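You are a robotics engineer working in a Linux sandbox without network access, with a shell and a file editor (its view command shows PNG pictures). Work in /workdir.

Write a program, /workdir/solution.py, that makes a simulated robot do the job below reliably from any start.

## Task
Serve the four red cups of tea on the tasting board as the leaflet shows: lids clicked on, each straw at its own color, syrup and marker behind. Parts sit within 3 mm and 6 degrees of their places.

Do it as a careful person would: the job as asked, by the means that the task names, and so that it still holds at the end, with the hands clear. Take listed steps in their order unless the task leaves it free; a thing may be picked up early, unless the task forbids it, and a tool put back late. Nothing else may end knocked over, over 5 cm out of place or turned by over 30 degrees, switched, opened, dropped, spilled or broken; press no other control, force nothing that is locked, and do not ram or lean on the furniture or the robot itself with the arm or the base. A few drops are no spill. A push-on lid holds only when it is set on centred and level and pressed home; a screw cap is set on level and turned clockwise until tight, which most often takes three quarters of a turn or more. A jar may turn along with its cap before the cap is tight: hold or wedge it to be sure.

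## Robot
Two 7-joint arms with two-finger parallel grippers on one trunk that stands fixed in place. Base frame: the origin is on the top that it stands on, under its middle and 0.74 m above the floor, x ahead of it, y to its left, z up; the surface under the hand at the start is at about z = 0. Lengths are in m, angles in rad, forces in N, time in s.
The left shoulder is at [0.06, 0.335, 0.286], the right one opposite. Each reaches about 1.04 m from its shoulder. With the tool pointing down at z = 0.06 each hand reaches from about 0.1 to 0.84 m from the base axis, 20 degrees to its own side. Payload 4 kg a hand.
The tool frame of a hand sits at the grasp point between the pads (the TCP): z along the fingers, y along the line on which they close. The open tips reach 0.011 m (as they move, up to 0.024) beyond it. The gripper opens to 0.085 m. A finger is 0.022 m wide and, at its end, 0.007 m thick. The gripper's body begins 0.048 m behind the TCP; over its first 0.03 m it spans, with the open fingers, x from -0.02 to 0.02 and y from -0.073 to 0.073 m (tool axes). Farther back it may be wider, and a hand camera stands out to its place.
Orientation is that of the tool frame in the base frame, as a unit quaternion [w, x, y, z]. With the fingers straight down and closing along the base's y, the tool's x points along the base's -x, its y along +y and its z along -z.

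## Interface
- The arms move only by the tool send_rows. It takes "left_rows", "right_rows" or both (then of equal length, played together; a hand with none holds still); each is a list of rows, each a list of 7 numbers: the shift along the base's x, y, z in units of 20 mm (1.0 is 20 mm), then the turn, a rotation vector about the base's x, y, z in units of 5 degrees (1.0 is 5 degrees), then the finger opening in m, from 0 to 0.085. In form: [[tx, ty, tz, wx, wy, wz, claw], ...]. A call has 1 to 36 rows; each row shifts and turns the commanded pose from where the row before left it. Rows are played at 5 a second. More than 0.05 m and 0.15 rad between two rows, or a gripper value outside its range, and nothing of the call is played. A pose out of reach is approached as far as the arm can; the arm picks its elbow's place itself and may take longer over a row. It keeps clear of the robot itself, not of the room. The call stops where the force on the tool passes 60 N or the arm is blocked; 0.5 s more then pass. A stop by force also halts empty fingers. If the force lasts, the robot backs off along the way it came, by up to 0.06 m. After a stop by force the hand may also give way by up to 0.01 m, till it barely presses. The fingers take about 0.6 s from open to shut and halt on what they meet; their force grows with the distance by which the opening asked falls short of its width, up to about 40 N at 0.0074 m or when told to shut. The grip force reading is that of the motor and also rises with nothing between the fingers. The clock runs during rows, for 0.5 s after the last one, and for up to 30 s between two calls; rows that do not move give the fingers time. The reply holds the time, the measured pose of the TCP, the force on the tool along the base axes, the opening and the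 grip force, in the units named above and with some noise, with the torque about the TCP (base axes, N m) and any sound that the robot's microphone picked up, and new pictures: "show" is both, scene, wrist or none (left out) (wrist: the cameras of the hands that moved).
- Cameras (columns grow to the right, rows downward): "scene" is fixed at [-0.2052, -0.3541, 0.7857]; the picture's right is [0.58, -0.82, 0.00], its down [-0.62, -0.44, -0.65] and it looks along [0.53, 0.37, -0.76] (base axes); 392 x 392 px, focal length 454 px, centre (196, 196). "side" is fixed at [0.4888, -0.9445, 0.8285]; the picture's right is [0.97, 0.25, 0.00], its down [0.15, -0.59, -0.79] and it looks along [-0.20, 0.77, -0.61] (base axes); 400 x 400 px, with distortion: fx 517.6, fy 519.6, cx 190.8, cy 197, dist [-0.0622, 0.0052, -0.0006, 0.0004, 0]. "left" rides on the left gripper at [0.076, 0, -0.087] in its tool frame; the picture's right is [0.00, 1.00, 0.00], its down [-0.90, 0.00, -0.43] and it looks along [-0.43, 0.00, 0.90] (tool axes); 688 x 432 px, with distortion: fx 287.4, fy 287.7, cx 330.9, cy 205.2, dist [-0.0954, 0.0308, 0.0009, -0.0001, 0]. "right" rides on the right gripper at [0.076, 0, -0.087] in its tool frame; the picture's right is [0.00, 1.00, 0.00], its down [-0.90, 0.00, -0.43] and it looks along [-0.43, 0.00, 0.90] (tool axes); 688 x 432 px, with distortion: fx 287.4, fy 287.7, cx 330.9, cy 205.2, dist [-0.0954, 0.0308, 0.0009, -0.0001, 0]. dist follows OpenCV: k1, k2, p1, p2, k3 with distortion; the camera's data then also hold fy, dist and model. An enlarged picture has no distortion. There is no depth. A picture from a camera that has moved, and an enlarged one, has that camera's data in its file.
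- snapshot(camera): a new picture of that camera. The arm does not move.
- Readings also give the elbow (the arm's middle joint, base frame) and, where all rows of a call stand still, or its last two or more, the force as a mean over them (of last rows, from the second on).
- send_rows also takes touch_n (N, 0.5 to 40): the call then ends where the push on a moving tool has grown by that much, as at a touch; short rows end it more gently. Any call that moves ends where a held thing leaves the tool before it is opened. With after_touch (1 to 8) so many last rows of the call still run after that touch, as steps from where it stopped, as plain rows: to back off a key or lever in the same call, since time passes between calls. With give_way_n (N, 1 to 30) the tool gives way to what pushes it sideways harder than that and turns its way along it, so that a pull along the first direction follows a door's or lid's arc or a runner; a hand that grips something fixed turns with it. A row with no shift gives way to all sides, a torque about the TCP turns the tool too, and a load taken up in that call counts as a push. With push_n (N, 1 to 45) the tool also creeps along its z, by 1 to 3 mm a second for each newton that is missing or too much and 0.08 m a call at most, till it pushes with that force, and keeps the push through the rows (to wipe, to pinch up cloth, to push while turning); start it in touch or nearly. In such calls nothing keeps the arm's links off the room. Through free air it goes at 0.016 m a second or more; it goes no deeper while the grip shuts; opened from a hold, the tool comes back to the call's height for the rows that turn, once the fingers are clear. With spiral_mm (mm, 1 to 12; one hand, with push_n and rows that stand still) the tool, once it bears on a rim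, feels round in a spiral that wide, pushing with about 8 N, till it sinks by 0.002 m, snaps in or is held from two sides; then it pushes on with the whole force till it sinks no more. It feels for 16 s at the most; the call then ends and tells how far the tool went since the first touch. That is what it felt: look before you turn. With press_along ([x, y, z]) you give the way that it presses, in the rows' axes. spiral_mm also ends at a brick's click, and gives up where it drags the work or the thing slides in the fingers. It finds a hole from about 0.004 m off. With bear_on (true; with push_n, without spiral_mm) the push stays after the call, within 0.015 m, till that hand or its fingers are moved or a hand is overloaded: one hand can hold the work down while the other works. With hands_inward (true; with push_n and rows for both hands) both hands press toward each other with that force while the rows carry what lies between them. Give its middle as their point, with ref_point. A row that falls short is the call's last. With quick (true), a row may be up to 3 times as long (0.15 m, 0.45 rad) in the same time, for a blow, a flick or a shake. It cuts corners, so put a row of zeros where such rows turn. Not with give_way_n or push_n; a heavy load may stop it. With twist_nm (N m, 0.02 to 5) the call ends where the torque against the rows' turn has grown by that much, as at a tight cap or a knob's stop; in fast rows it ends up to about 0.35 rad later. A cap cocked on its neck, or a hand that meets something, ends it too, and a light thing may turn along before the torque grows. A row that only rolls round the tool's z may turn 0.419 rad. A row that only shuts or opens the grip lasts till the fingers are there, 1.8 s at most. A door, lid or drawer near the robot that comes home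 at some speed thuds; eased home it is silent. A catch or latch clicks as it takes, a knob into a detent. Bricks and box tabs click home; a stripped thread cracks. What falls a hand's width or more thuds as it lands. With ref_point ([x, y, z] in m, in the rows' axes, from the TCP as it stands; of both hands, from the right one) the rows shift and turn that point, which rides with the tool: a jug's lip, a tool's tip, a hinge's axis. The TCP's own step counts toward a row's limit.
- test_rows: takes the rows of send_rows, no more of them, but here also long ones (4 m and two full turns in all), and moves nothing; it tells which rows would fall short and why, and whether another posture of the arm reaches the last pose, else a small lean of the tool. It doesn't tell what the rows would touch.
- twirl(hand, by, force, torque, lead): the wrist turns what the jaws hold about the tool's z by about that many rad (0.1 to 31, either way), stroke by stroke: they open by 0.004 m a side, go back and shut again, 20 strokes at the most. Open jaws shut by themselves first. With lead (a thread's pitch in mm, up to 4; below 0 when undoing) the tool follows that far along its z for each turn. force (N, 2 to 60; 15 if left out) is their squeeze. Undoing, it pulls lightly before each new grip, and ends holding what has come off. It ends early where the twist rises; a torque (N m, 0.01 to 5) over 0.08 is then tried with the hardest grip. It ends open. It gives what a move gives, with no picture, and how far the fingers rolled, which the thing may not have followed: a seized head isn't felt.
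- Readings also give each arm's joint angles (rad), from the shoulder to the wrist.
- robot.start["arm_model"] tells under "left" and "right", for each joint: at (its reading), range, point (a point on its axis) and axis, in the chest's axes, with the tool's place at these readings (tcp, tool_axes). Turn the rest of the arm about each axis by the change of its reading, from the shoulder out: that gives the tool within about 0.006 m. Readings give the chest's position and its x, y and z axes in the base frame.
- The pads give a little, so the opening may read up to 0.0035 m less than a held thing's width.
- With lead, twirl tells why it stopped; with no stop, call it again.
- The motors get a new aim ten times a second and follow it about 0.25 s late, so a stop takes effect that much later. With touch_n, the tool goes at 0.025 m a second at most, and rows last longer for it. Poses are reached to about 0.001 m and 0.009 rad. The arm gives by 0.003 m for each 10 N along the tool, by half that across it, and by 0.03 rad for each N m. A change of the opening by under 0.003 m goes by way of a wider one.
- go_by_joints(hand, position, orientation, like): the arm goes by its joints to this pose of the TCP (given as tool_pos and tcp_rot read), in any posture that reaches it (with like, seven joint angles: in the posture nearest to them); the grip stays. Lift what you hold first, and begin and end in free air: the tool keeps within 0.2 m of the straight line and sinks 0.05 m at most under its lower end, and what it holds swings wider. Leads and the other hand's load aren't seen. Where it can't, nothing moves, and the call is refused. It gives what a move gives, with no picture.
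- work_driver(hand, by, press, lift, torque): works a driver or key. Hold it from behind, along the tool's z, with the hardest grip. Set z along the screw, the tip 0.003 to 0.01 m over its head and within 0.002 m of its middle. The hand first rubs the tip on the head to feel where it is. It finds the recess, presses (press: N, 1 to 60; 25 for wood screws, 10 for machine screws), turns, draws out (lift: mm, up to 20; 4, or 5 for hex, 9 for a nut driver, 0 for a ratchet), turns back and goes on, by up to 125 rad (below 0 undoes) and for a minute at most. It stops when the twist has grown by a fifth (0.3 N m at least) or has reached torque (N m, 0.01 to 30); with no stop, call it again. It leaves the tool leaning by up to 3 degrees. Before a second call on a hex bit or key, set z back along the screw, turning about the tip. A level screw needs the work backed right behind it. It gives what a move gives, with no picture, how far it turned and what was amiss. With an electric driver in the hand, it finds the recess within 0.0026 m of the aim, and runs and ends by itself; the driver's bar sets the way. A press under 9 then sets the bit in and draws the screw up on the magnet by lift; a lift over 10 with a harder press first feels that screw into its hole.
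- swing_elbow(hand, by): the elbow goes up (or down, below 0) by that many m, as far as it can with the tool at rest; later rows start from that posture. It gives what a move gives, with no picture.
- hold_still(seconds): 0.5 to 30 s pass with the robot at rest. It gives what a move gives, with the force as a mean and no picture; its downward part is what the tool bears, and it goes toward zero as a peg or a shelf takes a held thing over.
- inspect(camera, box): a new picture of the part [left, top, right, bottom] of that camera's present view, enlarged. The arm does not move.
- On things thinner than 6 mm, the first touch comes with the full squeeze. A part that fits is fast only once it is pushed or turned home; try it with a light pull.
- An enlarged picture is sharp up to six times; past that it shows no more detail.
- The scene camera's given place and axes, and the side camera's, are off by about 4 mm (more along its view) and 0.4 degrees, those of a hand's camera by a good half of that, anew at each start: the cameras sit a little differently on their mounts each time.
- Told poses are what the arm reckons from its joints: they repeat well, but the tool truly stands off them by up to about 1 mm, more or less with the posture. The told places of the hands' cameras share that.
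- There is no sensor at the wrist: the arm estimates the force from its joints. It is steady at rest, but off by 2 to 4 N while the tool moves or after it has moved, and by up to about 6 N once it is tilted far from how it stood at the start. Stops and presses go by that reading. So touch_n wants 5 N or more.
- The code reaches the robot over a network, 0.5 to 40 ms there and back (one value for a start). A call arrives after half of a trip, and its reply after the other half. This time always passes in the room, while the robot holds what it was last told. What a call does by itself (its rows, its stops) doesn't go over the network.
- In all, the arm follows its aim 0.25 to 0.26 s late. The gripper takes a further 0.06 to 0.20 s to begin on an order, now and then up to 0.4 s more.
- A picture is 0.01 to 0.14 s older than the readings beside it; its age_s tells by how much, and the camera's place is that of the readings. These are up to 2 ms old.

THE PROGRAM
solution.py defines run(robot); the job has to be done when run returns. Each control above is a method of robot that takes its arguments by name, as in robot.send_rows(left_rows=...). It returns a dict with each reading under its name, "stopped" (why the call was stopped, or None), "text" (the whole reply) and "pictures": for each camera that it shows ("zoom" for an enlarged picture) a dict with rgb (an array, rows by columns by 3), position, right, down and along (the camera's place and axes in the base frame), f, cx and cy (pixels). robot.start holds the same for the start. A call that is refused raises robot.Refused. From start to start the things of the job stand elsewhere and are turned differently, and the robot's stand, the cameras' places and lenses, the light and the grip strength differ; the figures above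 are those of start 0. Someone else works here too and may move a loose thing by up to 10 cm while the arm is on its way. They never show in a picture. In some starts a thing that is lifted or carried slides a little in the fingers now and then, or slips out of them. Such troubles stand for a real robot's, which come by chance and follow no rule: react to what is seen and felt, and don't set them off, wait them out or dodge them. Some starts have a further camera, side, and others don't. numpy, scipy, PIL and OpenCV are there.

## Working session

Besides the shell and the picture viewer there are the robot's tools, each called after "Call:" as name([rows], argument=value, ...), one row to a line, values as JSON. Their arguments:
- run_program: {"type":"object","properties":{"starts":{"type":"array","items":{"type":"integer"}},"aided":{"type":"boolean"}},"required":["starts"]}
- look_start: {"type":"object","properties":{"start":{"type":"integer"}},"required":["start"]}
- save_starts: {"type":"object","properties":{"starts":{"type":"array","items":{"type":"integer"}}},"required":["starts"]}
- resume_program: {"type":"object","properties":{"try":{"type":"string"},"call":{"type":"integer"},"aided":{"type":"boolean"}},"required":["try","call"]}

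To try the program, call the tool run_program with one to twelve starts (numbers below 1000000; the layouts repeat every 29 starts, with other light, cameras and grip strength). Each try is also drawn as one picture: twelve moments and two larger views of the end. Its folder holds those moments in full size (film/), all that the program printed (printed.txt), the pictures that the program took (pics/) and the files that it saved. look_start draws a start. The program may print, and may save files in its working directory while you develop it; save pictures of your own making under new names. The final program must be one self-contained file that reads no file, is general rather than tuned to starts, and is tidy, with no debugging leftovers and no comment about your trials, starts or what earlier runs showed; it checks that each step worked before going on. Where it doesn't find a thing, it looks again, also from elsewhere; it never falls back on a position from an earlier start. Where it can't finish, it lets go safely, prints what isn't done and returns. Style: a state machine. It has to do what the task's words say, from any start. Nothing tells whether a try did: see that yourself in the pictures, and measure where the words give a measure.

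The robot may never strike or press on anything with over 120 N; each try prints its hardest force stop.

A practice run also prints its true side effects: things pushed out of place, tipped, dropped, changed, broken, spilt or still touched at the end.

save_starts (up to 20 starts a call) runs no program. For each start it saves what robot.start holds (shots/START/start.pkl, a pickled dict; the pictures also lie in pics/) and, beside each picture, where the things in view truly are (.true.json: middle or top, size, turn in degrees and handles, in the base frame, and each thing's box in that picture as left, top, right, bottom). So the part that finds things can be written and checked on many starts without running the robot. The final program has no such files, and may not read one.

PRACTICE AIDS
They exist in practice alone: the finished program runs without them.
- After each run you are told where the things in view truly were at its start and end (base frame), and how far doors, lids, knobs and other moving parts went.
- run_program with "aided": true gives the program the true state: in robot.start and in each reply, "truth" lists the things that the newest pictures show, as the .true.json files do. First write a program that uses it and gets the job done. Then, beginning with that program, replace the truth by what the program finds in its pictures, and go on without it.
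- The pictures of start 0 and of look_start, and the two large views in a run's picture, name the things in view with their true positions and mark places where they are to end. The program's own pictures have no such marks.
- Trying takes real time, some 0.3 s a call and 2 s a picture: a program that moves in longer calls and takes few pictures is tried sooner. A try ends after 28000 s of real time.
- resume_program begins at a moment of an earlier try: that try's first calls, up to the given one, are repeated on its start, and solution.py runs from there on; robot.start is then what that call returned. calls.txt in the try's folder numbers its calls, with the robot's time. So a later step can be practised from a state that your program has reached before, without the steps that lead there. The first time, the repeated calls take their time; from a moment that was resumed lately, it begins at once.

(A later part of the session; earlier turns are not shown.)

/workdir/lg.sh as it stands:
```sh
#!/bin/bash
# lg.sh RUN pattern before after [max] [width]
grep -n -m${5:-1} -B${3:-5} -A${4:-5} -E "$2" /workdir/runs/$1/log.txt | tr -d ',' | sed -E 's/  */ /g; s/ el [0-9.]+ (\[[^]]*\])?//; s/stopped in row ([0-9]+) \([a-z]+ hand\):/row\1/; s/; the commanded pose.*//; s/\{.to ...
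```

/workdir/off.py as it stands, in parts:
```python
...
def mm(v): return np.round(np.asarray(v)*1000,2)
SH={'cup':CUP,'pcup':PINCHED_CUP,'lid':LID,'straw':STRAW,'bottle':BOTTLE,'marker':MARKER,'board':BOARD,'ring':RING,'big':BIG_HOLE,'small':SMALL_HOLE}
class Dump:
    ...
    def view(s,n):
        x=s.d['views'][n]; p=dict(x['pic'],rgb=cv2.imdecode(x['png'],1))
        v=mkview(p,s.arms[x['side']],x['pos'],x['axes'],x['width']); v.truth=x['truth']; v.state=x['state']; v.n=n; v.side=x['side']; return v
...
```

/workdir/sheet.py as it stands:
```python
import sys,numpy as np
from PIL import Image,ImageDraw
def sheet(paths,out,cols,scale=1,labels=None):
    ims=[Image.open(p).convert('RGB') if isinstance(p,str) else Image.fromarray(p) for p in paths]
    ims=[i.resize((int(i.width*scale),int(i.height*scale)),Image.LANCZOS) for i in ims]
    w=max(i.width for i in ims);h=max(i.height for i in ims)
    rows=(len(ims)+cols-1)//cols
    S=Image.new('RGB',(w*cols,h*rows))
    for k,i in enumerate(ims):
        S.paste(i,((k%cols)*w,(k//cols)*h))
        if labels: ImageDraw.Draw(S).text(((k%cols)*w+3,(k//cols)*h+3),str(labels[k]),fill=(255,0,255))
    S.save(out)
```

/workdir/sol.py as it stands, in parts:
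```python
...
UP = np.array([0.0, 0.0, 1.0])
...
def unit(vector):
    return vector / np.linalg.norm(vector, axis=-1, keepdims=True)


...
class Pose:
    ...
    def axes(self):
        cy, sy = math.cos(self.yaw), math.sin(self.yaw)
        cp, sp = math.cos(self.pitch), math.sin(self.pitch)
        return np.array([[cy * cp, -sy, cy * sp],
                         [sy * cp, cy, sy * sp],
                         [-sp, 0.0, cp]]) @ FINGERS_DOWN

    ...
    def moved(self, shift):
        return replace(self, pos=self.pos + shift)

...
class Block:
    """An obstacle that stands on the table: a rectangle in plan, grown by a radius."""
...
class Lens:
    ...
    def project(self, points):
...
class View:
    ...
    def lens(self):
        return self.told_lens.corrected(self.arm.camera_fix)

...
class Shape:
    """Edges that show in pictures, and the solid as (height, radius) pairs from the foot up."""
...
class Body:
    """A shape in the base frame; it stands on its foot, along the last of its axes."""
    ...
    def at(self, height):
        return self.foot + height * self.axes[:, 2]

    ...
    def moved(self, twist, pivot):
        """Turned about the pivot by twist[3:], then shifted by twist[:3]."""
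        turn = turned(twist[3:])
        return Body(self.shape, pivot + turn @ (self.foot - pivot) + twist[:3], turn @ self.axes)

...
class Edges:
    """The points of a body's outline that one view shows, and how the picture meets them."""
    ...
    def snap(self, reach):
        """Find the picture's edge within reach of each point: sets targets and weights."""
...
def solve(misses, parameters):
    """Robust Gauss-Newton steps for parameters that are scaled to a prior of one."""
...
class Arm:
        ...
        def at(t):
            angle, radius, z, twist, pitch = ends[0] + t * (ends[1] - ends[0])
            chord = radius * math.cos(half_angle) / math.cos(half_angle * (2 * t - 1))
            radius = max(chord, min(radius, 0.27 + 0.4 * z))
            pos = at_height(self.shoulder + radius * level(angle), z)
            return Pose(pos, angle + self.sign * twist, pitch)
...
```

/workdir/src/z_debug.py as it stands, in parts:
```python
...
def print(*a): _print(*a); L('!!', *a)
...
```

```bash
cd /workdir && chmod +x lg.sh; ./lg.sh 020_start4 "left the tool" 12 3; echo; ./lg.sh 020_start2 SEARCH 3 0 4; echo; ./lg.sh 020_start7 SEARCH 6 8
```

```text
202- 248.1 fit lid [34] 0.9 [106.9 95.6 0.1] d [-1.4 -0.5 -0.4] lean [0.0 0.0] true [108.0 96.0 7.0] tilt 0 err [-1.1 -0.4 -0.4]
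203- 248.1 GRASP
204- 249.1 #172 r 2r [109.4 96.7 60.7] F [-0.9 1.0 -0.3] w 0.0659 0.0
205- 250.0 #173 r 2r [108.7 95.9 60.5] F [-0.1 0.9 -0.3] w 0.0659 0.1
206- 252.3 #174 r 9r [108.1 95.3 24.1] F [-0.1 -0.4 1.3] w 0.0659 0.1T 
207- 252.3 fit lid [35] 0.85 [106.9 95.5 0.1] d [0.0 -0.1 -0.1] lean [0.0 0.0] true [108.0 96.0 7.0] tilt 0 err [-1.1 -0.5 -0.4]
208- 252.3 fit lid [35 34] 0.88 [106.9 95.5 0.1] d [0.0 0.1 -0.0] lean [0.0 0.0] true [108.0 96.0 7.0] tilt 0 err [-1.1 -0.5 -0.4]
209- 253.4 #176 r 2r [108.9 96.3 24.3] F [-1.4 -0.3 1.0] w 0.0659 0.0
210- 254.3 #177 r 2r [108.1 95.5 24.3] F [-1.4 0.9 0.9] w 0.0659 0.0
211- 255.4 #178 r 1r [108.1 95.9 25.0] F [-1.6 -0.6 3.8] w 0.0531 28.6
212- 257.2 #179 r 6r [108.7 96.1 59.5] F [-0.7 0.2 0.0] w 0.0531 28.4
213- 257.2 CARRY
214: 261.9 #181 r 23r [225.4 6.0 116.6] F [-0.4 0.4 1.3] w 0.0468 0.1 row21 the held thing left the tool
215- 261.9 !! carry: the right arm stopped: row21 the held thing left the tool
216- 261.9 RECOVER
217- 262.8 #182 r 1r [225.3 6.2 116.7] F [0.0 0.4 1.2] w 0.0659 0.1

430- 513.9 #353 l 31r [425.3 263.7 249.5] F [1.1 2.9 0.9] w 0.0424 0.2 
431- 520.6 #354 l 31r [206.2 -329.2 125.1] F [1.9 1.0 0.8] w 0.0424 0.0 
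432- 520.6 fit bottle [69] 0.9 [202.7 -334.5 -1.6] d [0.4 -1.5 -0.9] lean [0.0 0.0] true [203.0 -334.0 38.0] tilt 0 err [-0.3 -0.5 -1.6]
433: 520.6 SEARCH
--
465- 534.1 #367 l 3r [206.9 -330.6 125.2] F [1.6 0.8 1.6] w 0.0421 0.0
466- 537.2 #368 l 13r [207.4 -330.7 65.1] F [1.4 0.0 2.7] w 0.0421 0.0 T 
467- 537.2 fit bottle [73] 0.85 [202.6 -334.5 -1.3] d [-0.0 -0.1 0.5] lean [0.0 0.0] true [203.0 -334.0 38.0] tilt 0 err [-0.4 -0.5 -1.3]
468: 537.2 SEARCH
--
498- 549.0 GRASP
499- 552.4 #380 l 14r [206.4 -330.9 65.6] F [0.8 -1.0 1.6] w 0.0421 0.2 T 
500- 552.4 fit bottle [77] 0.84 [202.4 -334.5 -1.4] d [-0.3 0.0 0.1] lean [0.0 0.0] true [203.0 -334.0 38.0] tilt 0 err [-0.6 -0.5 -1.4]
501: 552.4 SEARCH
--
529- 564.0 GRASP
530- 567.4 #392 l 14r [206.2 -330.2 65.7] F [1.5 0.7 2.6] w 0.0416 0.1 T 
531- 567.4 fit bottle [81] 0.87 [202.6 -334.5 -1.5] d [-0.0 -0.2 0.1] lean [0.0 0.0] true [203.0 -334.0 38.0] tilt 0 err [-0.4 -0.5 -1.5]
532: 567.4 SEARCH

427- 478.7 fit bottle [69] 0.83 [320.2 -341.0 -1.6] d [-1.6 1.4 0.2] lean [0.0 0.0] true [320.0 -341.0 38.0] tilt 0 err [0.2 -0.0 -1.6]
428- 478.7 GRASP
429- 479.7 #367 l 2r [321.2 -337.0 125.2] F [0.0 0.5 -0.4] w 0.0422 0.0
430- 480.6 #368 l 2r [320.4 -337.2 125.1] F [-0.2 0.3 -0.5] w 0.0422 0.0
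431- 483.7 #369 l 13r [320.2 -336.6 64.8] F [0.0 -0.7 -0.5] w 0.0422 0.0 T 
432- 483.7 fit bottle [70] 0.8 [320.5 -340.8 -1.5] d [0.2 0.3 0.1] lean [0.0 0.0] true [320.0 -341.0 38.0] tilt 0 err [0.5 0.2 -1.5]
433: 483.7 SEARCH
434- 485.3 #371 l 5r [319.9 -337.4 119.9] F [0.6 0.3 0.7] w 0.0422 0.0
435- 487.1 #373 l 6r [320.1 -293.5 195.0] F [0.2 -0.5 -0.6] w 0.0851 0.0
436- 487.1 fit board [71] 0.0 [235.5 -8.7 32.0] d [0.0 0.0 0.0] lean [0.0 0.0] true [261.0 -8.0 16.0] tilt 0 err [-25.5 -0.7 16.0]
437- 487.1 fit board [71] 0.12 [232.1 -234.5 32.1] d [-1.2 -0.3 0.1] lean [0.0 0.0] true [261.0 -8.0 16.0] tilt 0 err [-28.9 -226.5 16.2]
438- 487.1 fit board [71] 0.17 [236.8 -159.6 32.1] d [-1.0 -0.1 0.1] lean [0.0 0.0] true [261.0 -8.0 16.0] tilt 0 err [-24.2 -151.6 16.1]
439- 487.1 fit bottle [71] 0.26 [413.6 -458.0 0.2] d [3.6 0.0 0.2] lean [0.0 0.0] true [320.0 -341.0 38.0] tilt 0 err [93.6 -117.0 0.2]
440- 487.1 fit bottle [71] 0.93 [320.2 -341.0 -0.4] d [-1.8 -1.0 -0.4] lean [0.0 0.0] true [320.0 -341.0 38.0] tilt 0 err [0.2 0.0 -0.4]
441- 487.1 fit bottle [71] 0.12 [355.1 -448.2 0.1] d [1.1 -2.2 0.1] lean [0.0 0.0] true [260.0 -465.0 38.0] tilt 0 err [95.1 16.8 0.1]
```

```bash
cd /workdir && grep -h -A14 "APPROACH the lid" runs/020_start*/log.txt runs/016_start[03]/log.txt | grep -E "APPROACH| 1r " | tr -d ',' | sed -E 's/  */ /g' | awk '/APPROACH/{p=$7" pitch "$13; next} {print p, "z", $7, "Fz", $11, "w", $13, $14}' | sort -k3,3n | tr '\n' ';' | cut -c1-2500; echo; ./lg.sh 020_start4 "APPROACH the lid at yellow" 0 2; ./lg.sh 020_start4 "left the tool" 0 22 1 150
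```

```text
left pitch 0.0 z 21.9] Fz 0.3] w 0.0539 19.5;left pitch 0.0 z 22.0] Fz -1.0] w 0.0541 32.2;left pitch 0.0 z 22.9] Fz 0.0] w 0.0543 32.2;left pitch 0.0 z 23.0] Fz -0.1] w 0.0543 42.1;left pitch 0.0 z 23.4] Fz 1.0] w 0.0531 22.8;left pitch 0.0 z 23.4] Fz 1.1] w 0.0539 19.7;left pitch 0.0 z 23.4] Fz 2.9] w 0.0541 37.4;left pitch 0.0 z 23.5] Fz -0.3] w 0.0532 25.1;left pitch 0.0 z 23.7] Fz 0.4] w 0.0536 25.4;left pitch 0.0 z 23.9] Fz -1.8] w 0.054 41.8;left pitch 0.0 z 23.9] Fz 0.6] w 0.054 32.3;left pitch 0.0 z 24.0] Fz 3.0] w 0.0536 25.0;right pitch 0.0 z 21.3] Fz 0.4] w 0.054 32.2;right pitch 0.0 z 21.9] Fz -0.6] w 0.0532 24.9;right pitch 0.0 z 22.0] Fz 1.2] w 0.0532 32.0;right pitch 0.0 z 22.2] Fz 1.0] w 0.0536 25.2;right pitch 0.0 z 22.3] Fz 1.0] w 0.054 36.2;right pitch 0.0 z 22.6] Fz 1.6] w 0.0543 42.1;right pitch 0.0 z 22.7] Fz -0.7] w 0.054 24.6;right pitch 0.0 z 22.9] Fz 1.8] w 0.0545 28.2;right pitch 0.0 z 23.0] Fz 0.8] w 0.0544 32.6;right pitch 0.0 z 23.4] Fz 0.6] w 0.054 24.2;right pitch 0.0 z 23.4] Fz 2.3] w 0.0542 19.9;right pitch 0.0 z 23.5] Fz -0.5] w 0.0545 37.5;right pitch 0.0 z 23.6] Fz -0.2] w 0.0536 30.7;right pitch 0.0 z 23.8] Fz 1.3] w 0.0543 30.9;right pitch 0.0 z 24.2] Fz 2.1] w 0.054 42.3;left pitch 0.15 z 24.2] Fz 0.7] w 0.054 24.8;left pitch 0.15 z 24.4] Fz -0.6] w 0.0541 25.4;left pitch 0.15 z 24.6] Fz 0.2] w 0.0536 24.1;left pitch 0.15 z 25.0] Fz 1.2] w 0.0541 32.3;left pitch 0.15 z 25.0] Fz 3.4] w 0.0531 30.4;right pitch 0.15 z 24.7] Fz 0.4] w 0.0531 30.7;right pitch 0.15 z 25.0] Fz 3.8] w 0.0531 28.6;left pitch 0.3 z 25.8] Fz 2.5] w 0.0533 23.6;right pitch 0.3 z 25.4] Fz 1.1] w 0.0532 19.6;right pitch 0.52 z 26.2] Fz 3.0] w 0.0537 24.2;right pitch 0.52 z 27.4] Fz 1.9] w 0.0528 22.5;

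200: 241.2 APPROACH the lid at yellow right cost 0.5 yaw 0.26 pitch 0.15 [108.3 96.1 0.5]
201- 248.1 #170 r 24r [110.2 95.8 60.4] F [-0.7 2.5 0.3] w 0.0659 0.0 
202- 248.1 fit lid [34] 0.9 [106.9 95.6 0.1] d [-1.4 -0.5 -0.4] lean [0.0 0.0] true [108.0 96.0 7.0] tilt 0 err [-1.1 -0.4 -0.4]
214: 261.9 #181 r 23r [225.4 6.0 116.6] F [-0.4 0.4 1.3] w 0.0468 0.1 row21 the held thing left the tool
215- 261.9 !! carry: the right arm stopped: row21 the held thing left the tool
216- 261.9 RECOVER
217- 262.8 #182 r 1r [225.3 6.2 116.7] F [0.0 0.4 1.2] w 0.0659 0.1
218- 262.8 SEARCH
219- 264.0 #183 r 3r [225.7 6.3 137.0] F [-0.1 0.0 -1.0] w 0.0659 0.0
220- 267.4 #185 r 14r [269.0 18.7 194.6] F [-0.2 2.5 0.3] w 0.0848 0.1 
221- 267.4 fit board [36] 0.74 [209.8 4.2 31.7] d [-1.2 0.0 -0.3] lean [0.0 0.0] true [237.0 3.0 16.0] tilt 0 err [-27.2 1.2 15.8]
222- 267.4 fit lid [36] 0.66 [141.5 -234.3 0.2] d [-0.5 1.7 0.2] lean [0.0 0.0] true [143.0 -236.0 7.0] tilt 0 err [-1.5 1.7 -0.3]
223- 267.4 fit lid [36] 0.66 [278.6 -246.4 0.5] d [0.6 -0.4 0.5] lean [0.0 0.0] true [281.0 -248.0 7.0] tilt 0 err [-2.4 1.6 0.0]
224- 267.4 fit lid [36] 0.0 [246.0 8.0 0.0] d [0.0 0.0 0.0] lean [0.0 0.0] true [241.0 5.0 39.0] tilt 180 err [5.0 3.0 -32.5]
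225- 267.4 fit lid [36] 0.0 [210.0 144.0 0.0] d [0.0 0.0 0.0] lean [0.0 0.0] true [214.0 116.0 68.0] tilt 0 err [-4.0 28.0 -61.5]
226- 271.4 #188 r 16r [244.3 8.5 202.1] F [0.1 0.8 0.5] w 0.0848 0.1 
227- 271.4 fit board [37] 0.79 [209.9 4.5 31.7] d [0.1 0.3 -0.3] lean [0.0 0.0] true [237.0 3.0 16.0] tilt 0 err [-27.1 1.5 15.7]
228- 271.4 fit lid [36 37] 0.66 [141.5 -234.3 0.2] d [-0.5 1.7 0.2] lean [0.0 0.0] true [143.0 -236.0 7.0] tilt 0 err [-1.5 1.7 -0.3]
229- 271.4 fit lid [36 37] 0.62 [278.7 -246.4 0.4] d [0.7 -0.4 0.4] lean [0.0 0.0] true [281.0 -248.0 7.0] tilt 0 err [-2.3 1.6 -0.1]
230- 271.4 fit lid [36 37] 0.0 [246.0 0.0 0.0] d [0.0 0.0 0.0] lean [0.0 0.0] true [241.0 5.0 39.0] tilt 180 err [5.0 -5.0 -32.5]
231- 271.4 fit lid [37 36] 0.0 [210.0 134.0 0.0] d [0.0 0.0 0.0] lean [0.0 0.0] true [214.0 116.0 68.0] tilt 0 err [-4.0 18.0 -61.5]
232- 275.3 #191 r 14r [209.0 0.6 212.8] F [0.7 1.0 1.5] w 0.0848 0.0 
233- 275.3 fit board [38] 0.69 [210.1 4.5 31.8] d [0.2 0.0 -0.2] lean [0.0 0.0] true [237.0 3.0 16.0] tilt 0 err [-26.9 1.5 15.8]
234- 275.3 fit lid [36 38 37] 0.66 [141.5 -234.2 0.3] d [-0.5 1.8 0.3] lean [0.0 0.0] true [143.0 -236.0 7.0] tilt 0 err [-1.5 1.8 -0.2]
235- 275.3 fit lid [36 38 37] 0.61 [278.8 -246.3 0.6] d [0.8 -0.3 0.6] lean [0.0 0.0] true [281.0 -248.0 7.0] tilt 0 err [-2.2 1.7 0.1]
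236- 275.3 fit lid [36 38 37] 0.0 [242.0 0.0 0.0] d [0.0 0.0 0.0] lean [0.0 0.0] true [241.0 5.0 39.0] tilt 180 err [1.0 -5.0 -32.5]
```

```bash
cd /workdir && for s in 1 7 10; do ./lg.sh 020_start$s "marker stopped" 16 22 1 150 | grep -E "fit|!!|T " ; echo; done
```

```text
484- 571.0 fit marker [76] 0.7 [299.3 -68.6 57.3] d [-0.1 1.1 0.1] lean [0.2 -1.0] true [299.0 -70.0 110.0] tilt 1 err [0.5 0.5 -2.7]
485- 571.0 fit marker [76] 0.71 [299.4 -68.5 56.5] d [-0.0 1.1 -0.6] lean [0.5 -1.1] true [299.0 -70.0 110.0] tilt 1 err [0.9 0.5 -3.5]
486- 571.0 fit small [77] 0.97 [243.6 -69.6 32.1] d [-0.4 0.7 0.1] lean [0.0 0.0] 
489- 574.2 #400 r 5r [243.6 -70.9 142.7] F [1.1 -0.2 2.0] w 0.022 28.0T 
495- 580.4 #406 r 13r [243.3 -70.9 133.7] F [-2.1 -0.1 -0.1] w 0.022 28.5 T row5 TOUCH
496: 580.4 !! insert: the marker stopped 0.0193 m short
502- 583.5 fit marker [78] 0.71 [299.1 -70.3 56.6] d [0.1 0.0 0.1] lean [0.2 -0.6] true [298.0 -72.0 109.0] tilt 1 err [1.3 1.2 -2.4]
503- 583.5 fit marker [78] 0.72 [299.1 -70.3 56.0] d [0.1 0.1 -0.4] lean [0.5 -0.6] true [298.0 -72.0 109.0] tilt 1 err [1.6 1.2 -3.0]
504- 583.5 fit small [79] 0.97 [243.7 -69.5 32.1] d [-0.3 0.8 0.1] lean [0.0 0.0] 
507- 586.8 #413 r 5r [242.9 -70.8 142.5] F [-2.9 1.8 0.1] w 0.022 27.9T 
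509- 591.2 #415 r 13r [243.6 -70.5 111.9] F [-0.1 -0.4 0.1] w 0.022 27.8 T row13 TOUCH
514- 594.8 fit marker [80] 0.88 [244.9 -69.3 7.8] d [1.1 0.2 -2.3] lean [-0.6 0.0] true [243.0 -70.0 60.0] tilt 0 err [1.3 0.7 -2.2]

516- 560.5 fit marker [81] 0.65 [362.1 -81.7 57.0] d [0.8 -0.6 0.4] lean [-0.3 -0.4] true [360.0 -81.0 110.0] tilt 1 err [1.9 -1.0 -3.0]
517- 560.5 fit marker [81] 0.85 [362.5 -81.6 56.3] d [1.2 -0.6 -0.4] lean [0.6 -0.5] true [360.0 -81.0 110.0] tilt 1 err [3.1 -1.1 -3.8]
518- 560.5 fit small [82] 0.97 [307.8 -82.0 32.0] d [1.6 -0.5 -0.0] lean [0.0 0.0] 
521- 563.8 #421 r 5r [305.2 -82.3 144.0] F [1.0 -1.0 0.8] w 0.022 32.8T 
527- 570.3 #427 r 13r [303.4 -82.1 133.7] F [-0.6 1.3 1.6] w 0.022 31.4 T row6 TOUCH
528: 570.3 !! insert: the marker stopped 0.0180 m short
534- 573.4 fit marker [83] 0.86 [360.3 -81.9 56.1] d [-0.4 -0.0 0.1] lean [0.4 -0.1] true [357.0 -81.0 110.0] tilt 0 err [3.7 -1.0 -3.9]
535- 573.4 fit marker [83] 0.86 [360.3 -81.9 56.0] d [-0.5 -0.0 -0.0] lean [0.5 -0.1] true [357.0 -81.0 110.0] tilt 0 err [3.7 -1.0 -4.0]
536- 573.4 fit small [84] 0.97 [307.7 -81.9 31.9] d [1.5 -0.4 -0.1] lean [0.0 0.0] 
539- 576.6 #434 r 5r [305.2 -82.5 143.2] F [0.9 0.9 1.4] w 0.022 31.6T 
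543- 582.7 #438 r 12r [305.1 -81.3 111.6] F [0.1 0.7 1.1] w 0.022 31.5 T row12 TOUCH
548- 586.0 fit marker [85] 0.79 [308.4 -81.6 7.9] d [0.7 0.3 -2.1] lean [-0.1 -0.0] true [306.0 -81.0 60.0] tilt 0 err [2.3 -0.6 -2.1]

453- 630.1 fit marker [78 77] 0.76 [394.0 -302.5 4.7] d [0.6 -0.1 0.4] lean [0.0 0.0] true [395.0 -302.0 57.0] tilt 0 err [-1.0 -0.5 -2.3]
462- 646.1 fit marker [79] 0.88 [318.9 -131.5 56.8] d [-0.1 -1.2 0.2] lean [0.2 0.4] true [318.0 -130.0 109.0] tilt 0 err [1.1 -1.2 -2.2]
463- 646.1 fit marker [79] 0.88 [318.9 -131.5 56.3] d [-0.1 -1.2 -0.3] lean [0.5 0.5] true [318.0 -130.0 109.0] tilt 0 err [1.4 -1.2 -2.7]
464- 646.1 fit small [80] 0.96 [264.8 -132.1 32.1] d [0.7 -1.1 0.1] lean [0.0 0.0] 
467- 649.4 #402 r 5r [264.3 -131.0 142.4] F [-0.4 -0.1 0.0] w 0.0221 33.8T 
468- 650.9 #403 r 12r [264.1 -131.3 134.1] F [-0.2 0.3 0.9] w 0.0221 33.8 T row5 TOUCH
469: 650.9 !! insert: the marker stopped 0.0195 m short
475- 654.1 fit marker [81] 0.89 [317.2 -131.2 56.9] d [-0.8 -0.4 -0.3] lean [0.5 0.5] true [317.0 -130.0 109.0] tilt 1 err [0.7 -0.8 -2.1]
476- 654.1 fit marker [81] 0.9 [317.3 -131.2 56.3] d [-0.7 -0.4 -0.9] lean [0.8 0.5] true [317.0 -130.0 109.0] tilt 1 err [1.0 -0.8 -2.7]
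477- 654.1 fit small [82] 0.96 [264.4 -132.1 32.1] d [0.4 -1.1 0.1] lean [0.0 0.0] 
480- 657.4 #410 r 5r [264.2 -129.9 142.7] F [0.4 1.1 -0.5] w 0.0221 34.4T 
485- 664.1 #415 r 12r [263.5 -130.4 112.3] F [0.1 0.7 0.1] w 0.0221 34.3 T row12 TOUCH
490- 667.7 fit marker [83] 0.88 [265.2 -131.9 8.0] d [0.8 0.2 -2.0] lean [-0.2 0.0] true [265.0 -131.0 60.0] tilt 0 err [0.1 -0.9 -2.0]
```

```bash
cd /workdir && cat > shp.py <<'E'
# refine a shape's radii and heights with the true heights of the parts
from off import *
import sys, glob, os
name=sys.argv[1]; tn={'marker':'marker','bottle':'bottle','straw':'straw','lid':'cup lid','cup':'sample cup','pcup':'sample cup'}[name]
shape=SH[name]; data=[]
for r in sorted(glob.glob('runs/02*_start*')+glob.glob('runs/016_start[03]')):
    if not os.path.exists(r+'/dump.pkl'): continue
    D=Dump(r[5:]); seen=set()
    for f in D.fits:
        if f[1]==name and len(f[2])==1 and f[5]>0.55 and f[0] in('approach','grasp','aim','release') and f[2][0] not in seen:
            seen.add(f[2][0]); v=D.view(f[2][0]); b=Body(shape,f[3],f[4]); c=b.at(shape.height/2)
            t=min([t for t in v.truth if tn in t['name']],key=lambda t:np.linalg.norm(t['centre']-c))
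            z=np.mean(t['foot_top_z'])-shape.height/2
            ray=c-v.lens.origin
            data.append([v,Body(shape,b.foot+ray*(z-b.foot[2])/ray[2],b.axes),f[0],t])
    if len(data)>int(sys.argv[2]): break
print(len(data),'views')
comps=list(shape.circles)+list(shape.walls)
for it in range(4):
    A=[];y=[]
    n=len(comps)
    for i,(v,b,st,t) in enumerate(data):
        stand=[] if st=='aim' or name in('lid','cup','pcup') or (name=='bottle' and st!='release') else [Block(b.foot,{'marker':0.028,'bottle':0.032,'straw':0.028}[name]+(0.004 if st=='release' and name=='marker' else 0.046 if st=='release' and name=='straw' else 0),0.03)]
        for k,c in enumerate(comps):
            s=Shape((c,),(),shape.solid) if isinstance(c,Circle) else Shape((),(c,),shape.solid)
            bb=Body(s,b.foot,b.axes)
            try: e=Edges(bb,v,stand)
            except ValueError: continue
            if len(e.points)<3: continue
            e.snap(0.001)
            miss=np.sum((e.targets-e.pixels)*e.normals,1)/e.scale
            out=unit(e.local*(1,1,0))@b.axes.T
            def d(w): return np.sum((e.lens.project(e.points+1e-4*w)-e.pixels)*e.normals,1)/e.scale/1e-4
            J=np.zeros((len(miss),2*n+4*len(data)))
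            J[:,2*k]=d(out); J[:,2*k+1]=d(UP) if isinstance(c,Circle) else 0
            J[:,2*n+4*i]=d(np.array([1.,0,0])); J[:,2*n+4*i+1]=d(np.array([0,1.,0]))
            h=e.local[:,2]-shape.height/2
            J[:,2*n+4*i+2]=J[:,2*n+4*i]*h/0.05; J[:,2*n+4*i+3]=J[:,2*n+4*i+1]*h/0.05
            w=e.weights/np.sqrt(1+(miss/0.0003)**2)
            A.append(J*w[:,None]); y.append(miss*w)
    A=np.concatenate(A); y=np.concatenate(y)
    reg=np.r_[[0.3]*2*n,[0.01,0.01,3,3]*len(data)]
    p=np.linalg.solve(A.T@A+np.diag(reg),A.T@y)
    comps=[c._replace(radius=c.radius+p[2*k],**({'height':c.height+p[2*k+1]} if isinstance(c,Circle) else {})) for k,c in enumerate(comps)]
    for i,x in enumerate(data):
        q=p[2*n+4*i:2*n+4*i+4]; x[1]=x[1].moved(np.r_[q[0],q[1],0,-q[3]/0.05,q[2]/0.05,0],x[1].at(shape.height/2))
    print(it,'rms',round(np.sqrt(np.mean(y**2))*1e3,3),[(round(c.radius*1e3,2),round(c[1]*1e3,1)) for c in comps])
for st in ('approach','grasp','aim','release'):
    e=np.array([(x[1].at(shape.height/2)-x[3]['centre'])@x[0].tool_axes for x in data if x[2]==st])
    if len(e): print(st,len(e),'err in tool axes',mm(e.mean(0)),mm(e.std(0)))
E
for k in marker bottle straw; do python3 shp.py $k 45; done
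```

```text
39 views
0 rms 0.147 [(np.float64(3.89), np.float64(1.7)), (np.float64(10.86), np.float64(79.0)), (np.float64(10.72), np.float64(98.7)), (np.float64(3.98), 2.0), (np.float64(10.88), 79.0)]
1 rms 0.115 [(np.float64(3.95), np.float64(1.8)), (np.float64(10.88), np.float64(79.0)), (np.float64(10.72), np.float64(98.2)), (np.float64(3.99), 2.0), (np.float64(10.88), 79.0)]
2 rms 0.092 [(np.float64(3.97), np.float64(1.9)), (np.float64(10.88), np.float64(79.0)), (np.float64(10.72), np.float64(98.1)), (np.float64(3.99), 2.0), (np.float64(10.88), 79.0)]
3 rms 0.089 [(np.float64(3.97), np.float64(1.9)), (np.float64(10.88), np.float64(78.9)), (np.float64(10.73), np.float64(98.1)), (np.float64(3.99), 2.0), (np.float64(10.88), 79.0)]
approach 9 err in tool axes [ 0.37 -0.19  0.01] [0.65 1.11 0.03]
grasp 9 err in tool axes [ 0.36 -0.19  0.01] [0.48 1.02 0.02]
aim 12 err in tool axes [-0.09  0.15  0.05] [0.73 1.03 0.14]
release 9 err in tool axes [-0.24  0.35 -0.  ] [0.84 1.14 0.02]
41 views
0 rms 0.148 [(np.float64(13.82), np.float64(0.5)), (np.float64(14.07), np.float64(22.8)), (np.float64(13.98), np.float64(46.7)), (np.float64(8.94), np.float64(61.4)), (np.float64(8.85), np.float64(75.6)), (np.float64(13.97), 0.0), (np.float64(8.92), 63.0)]
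1 rms 0.095 [(np.float64(13.87), np.float64(1.4)), (np.float64(14.08), np.float64(22.5)), (np.float64(13.97), np.float64(46.4)), (np.float64(8.95), np.float64(61.2)), (np.float64(8.85), np.float64(75.4)), (np.float64(13.98), 0.0), (np.float64(8.91), 63.0)]
2 rms 0.088 [(np.float64(13.94), np.float64(1.8)), (np.float64(14.09), np.float64(22.4)), (np.float64(13.97), np.float64(46.3)), (np.float64(8.95), np.float64(61.1)), (np.float64(8.86), np.float64(75.3)), (np.float64(14.0), 0.0), (np.float64(8.91), 63.0)]
3 rms 0.092 [(np.float64(14.0), np.float64(2.0)), (np.float64(14.12), np.float64(22.4)), (np.float64(13.99), np.float64(46.3)), (np.float64(8.96), np.float64(61.1)), (np.float64(8.86), np.float64(75.3)), (np.float64(13.99), 0.0), (np.float64(8.91), 63.0)]
approach 13 err in tool axes [ 0.49 -0.12  0.14] [0.38 0.52 0.12]
grasp 12 err in tool axes [ 0.49 -0.16  0.13] [0.41 0.52 0.13]
aim 8 err in tool axes [ 0.3   0.53 -0.1 ] [0.47 0.82 0.16]
release 8 err in tool axes [0.25 0.51 0.04] [0.56 0.94 0.12]
48 views
0 rms 0.121 [(np.float64(2.91), np.float64(0.4)), (np.float64(2.98), np.float64(94.6)), (np.float64(2.95), 0.0)]
1 rms 0.097 [(np.float64(2.93), np.float64(0.6)), (np.float64(2.97), np.float64(94.6)), (np.float64(2.94), 0.0)]
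2 rms 0.096 [(np.float64(2.93), np.float64(0.8)), (np.float64(2.97), np.float64(94.6)), (np.float64(2.94), 0.0)]
3 rms 0.095 [(np.float64(2.92), np.float64(1.0)), (np.float64(2.97), np.float64(94.7)), (np.float64(2.93), 0.0)]
approach 12 err in tool axes [ 1.18 -0.25  0.48] [1.35 0.72 0.08]
grasp 12 err in tool axes [ 1.06 -0.32  0.5 ] [1.07 0.64 0.01]
aim 12 err in tool axes [0.49 0.96 0.  ] [0.5  0.89 0.5 ]
release 12 err in tool axes [-0.14  0.67  0.49] [0.56 1.   0.04]
```

```bash
cd /workdir && sed -i 's/for it in range(4)/for it in range(8)/; s/print(it,.rms.,round(np.sqrt(np.mean(y\*\*2))\*1e3,3),.*/if it in (0,3,7): print(it,"rms",round(np.sqrt(np.mean(y**2))*1e3,3),[(float(round(c.radius*1e3,2)),float(round(c[1]*1e3,1))) for c in comps])/' shp.py && for k in straw lid cup pcup; do echo $k; python3 shp.py $k 70; done
```

```text
straw
80 views
0 rms 0.121 [(2.91, 0.5), (2.98, 94.7), (2.95, 0.0)]
3 rms 0.097 [(2.91, 1.2), (2.98, 94.8), (2.93, 0.0)]
7 rms 0.097 [(2.92, 1.8), (2.98, 94.9), (2.93, 0.0)]
approach 20 err in tool axes [ 1.04 -0.12  0.49] [1.14 0.59 0.05]
grasp 20 err in tool axes [ 0.94 -0.12  0.5 ] [1.02 0.57 0.  ]
aim 20 err in tool axes [ 0.73  0.69 -0.04] [0.45 0.97 0.49]
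release 20 err in tool axes [-0.02  0.44  0.5 ] [0.49 1.01 0.03]
lid
80 views
cup
80 views
0 rms 0.215 [(24.76, 45.6), (21.72, 46.1)]
3 rms 0.109 [(24.6, 46.7), (21.63, 47.3)]
7 rms 0.108 [(24.59, 46.8), (21.62, 47.3)]
approach 20 err in tool axes [ 0.69 -0.4   0.5 ] [0.69 0.48 0.  ]
grasp 20 err in tool axes [ 0.93 -0.3   0.5 ] [0.72 0.49 0.  ]
aim 20 err in tool axes [ 0.26 -0.32  0.5 ] [0.61 0.88 0.06]
release 20 err in tool axes [ 0.54 -0.13  0.5 ] [0.46 0.6  0.01]
pcup
40 views
0 rms 0.184 [(24.58, 45.4), (21.54, 46.1), (15.68, 0.3), (15.59, 1.0)]
3 rms 0.171 [(24.77, 45.0), (21.65, 45.5), (15.8, -0.4), (15.79, 1.0)]
7 rms 0.173 [(24.98, 44.3), (21.82, 44.8), (15.89, -1.3), (16.01, 1.0)]
aim 40 err in tool axes [-0.57 -0.03  0.05] [0.47 0.64 0.27]Traceback (most recent call last):
  File "/workdir/shp.py", line 27, in <module>
    try: e=Edges(bb,v,stand)
           ~~~~~^^^^^^^^^^^^
  File "/workdir/sol.py", line 415, in __init__
    shown = view.shows(body.carry(outline[:, 0]), [*blockers, body])
  File "/workdir/sol.py", line 289, in shows
    shown = sample(self.clear, lens.project(points)[None])[0] > 0.99
            ~~~~~~^^^^^^^^^^^^^^^^^^^^^^^^^^^^^^^^^^^^^^^^
  File "/workdir/sol.py", line 220, in sample
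    return cv2.remap(image, pixels.astype(np.float32), None, cv2.INTER_LINEAR)
           ~~~~~~~~~^^^^^^^^^^^^^^^^^^^^^^^^^^^^^^^^^^^^^^^^^^^^^^^^^^^^^^^^^^
cv2.error: OpenCV(4.12.0) /io/opencv/modules/imgproc/src/imgwarp.cpp:1703: error: (-215:Assertion failed) !_map1.empty() in function 'remap'
```

```bash
cd /workdir && ls && wc -l src/*.py && cat build.sh ed.py rl.sh lg.sh
```

```text
a.png
b.png
base.py
build.sh
dv.py
ed.py
exp1.py
exp2.py
exp3.py
exp4.py
exp5.py
fixl.npy
lay.py
lg.sh
log.txt
m1.py
m2.py
mock.out
mock.py
off.py
pics
pk.py
rl.sh
runs
sheet.py
shots
shp.py
sol.py
solution.py
src
start0
t1.py
t2.py
t3.py
t4.py
t5.py
vis0.py
  160 src/a_geometry.py
  133 src/b_pictures.py
  236 src/c_outlines.py
   33 src/d_kinds.py
  109 src/e_search.py
  195 src/f_arm.py
  270 src/g_scene.py
  152 src/h_planner.py
  351 src/k_job.py
   33 src/x_gather.py
   76 src/z_debug.py
 1748 total
#!/bin/bash
# build.sh [extra pieces...] : joins the source pieces into solution.py
cd /workdir; cat src/[a-k]_*.py "$@" > solution.py; cat src/[a-k]_*.py > sol.py
def sub(path, old, new):
    path='/workdir/src/'+path
    s=open(path).read(); assert s.count(old)==1, (path, old[:70], s.count(old)); open(path,'w').write(s.replace(old,new))
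def between(path, a, b, new):
    path='/workdir/src/'+path
    s=open(path).read(); assert s.count(a)==1, (path,a,s.count(a)); i=s.index(a); j=s.index(b,i+len(a)) if b else len(s)
    open(path,'w').write(s[:i]+new+s[j:])
#!/bin/bash
# rl.sh RUN from to : part of a run's log
sed -n "${2:-1},${3:-80}p" /workdir/runs/$1/log.txt | tr -d ',' | sed 's/  */ /g; s/the force on the tool changed by as much as was asked/TOUCH/' | cut -c1-${4:-200}
#!/bin/bash
# lg.sh RUN pattern before after [max] [width]
grep -n -m${5:-1} -B${3:-5} -A${4:-5} -E "$2" /workdir/runs/$1/log.txt | tr -d ',' | sed -E 's/  */ /g; s/ el [0-9.]+ (\[[^]]*\])?//; s/stopped in row ([0-9]+) \([a-z]+ hand\):/row\1/; s/; the commanded pose.*//; s/\{.touch_n.: 6\}/T/' | cut -c1-${6:-170}
```

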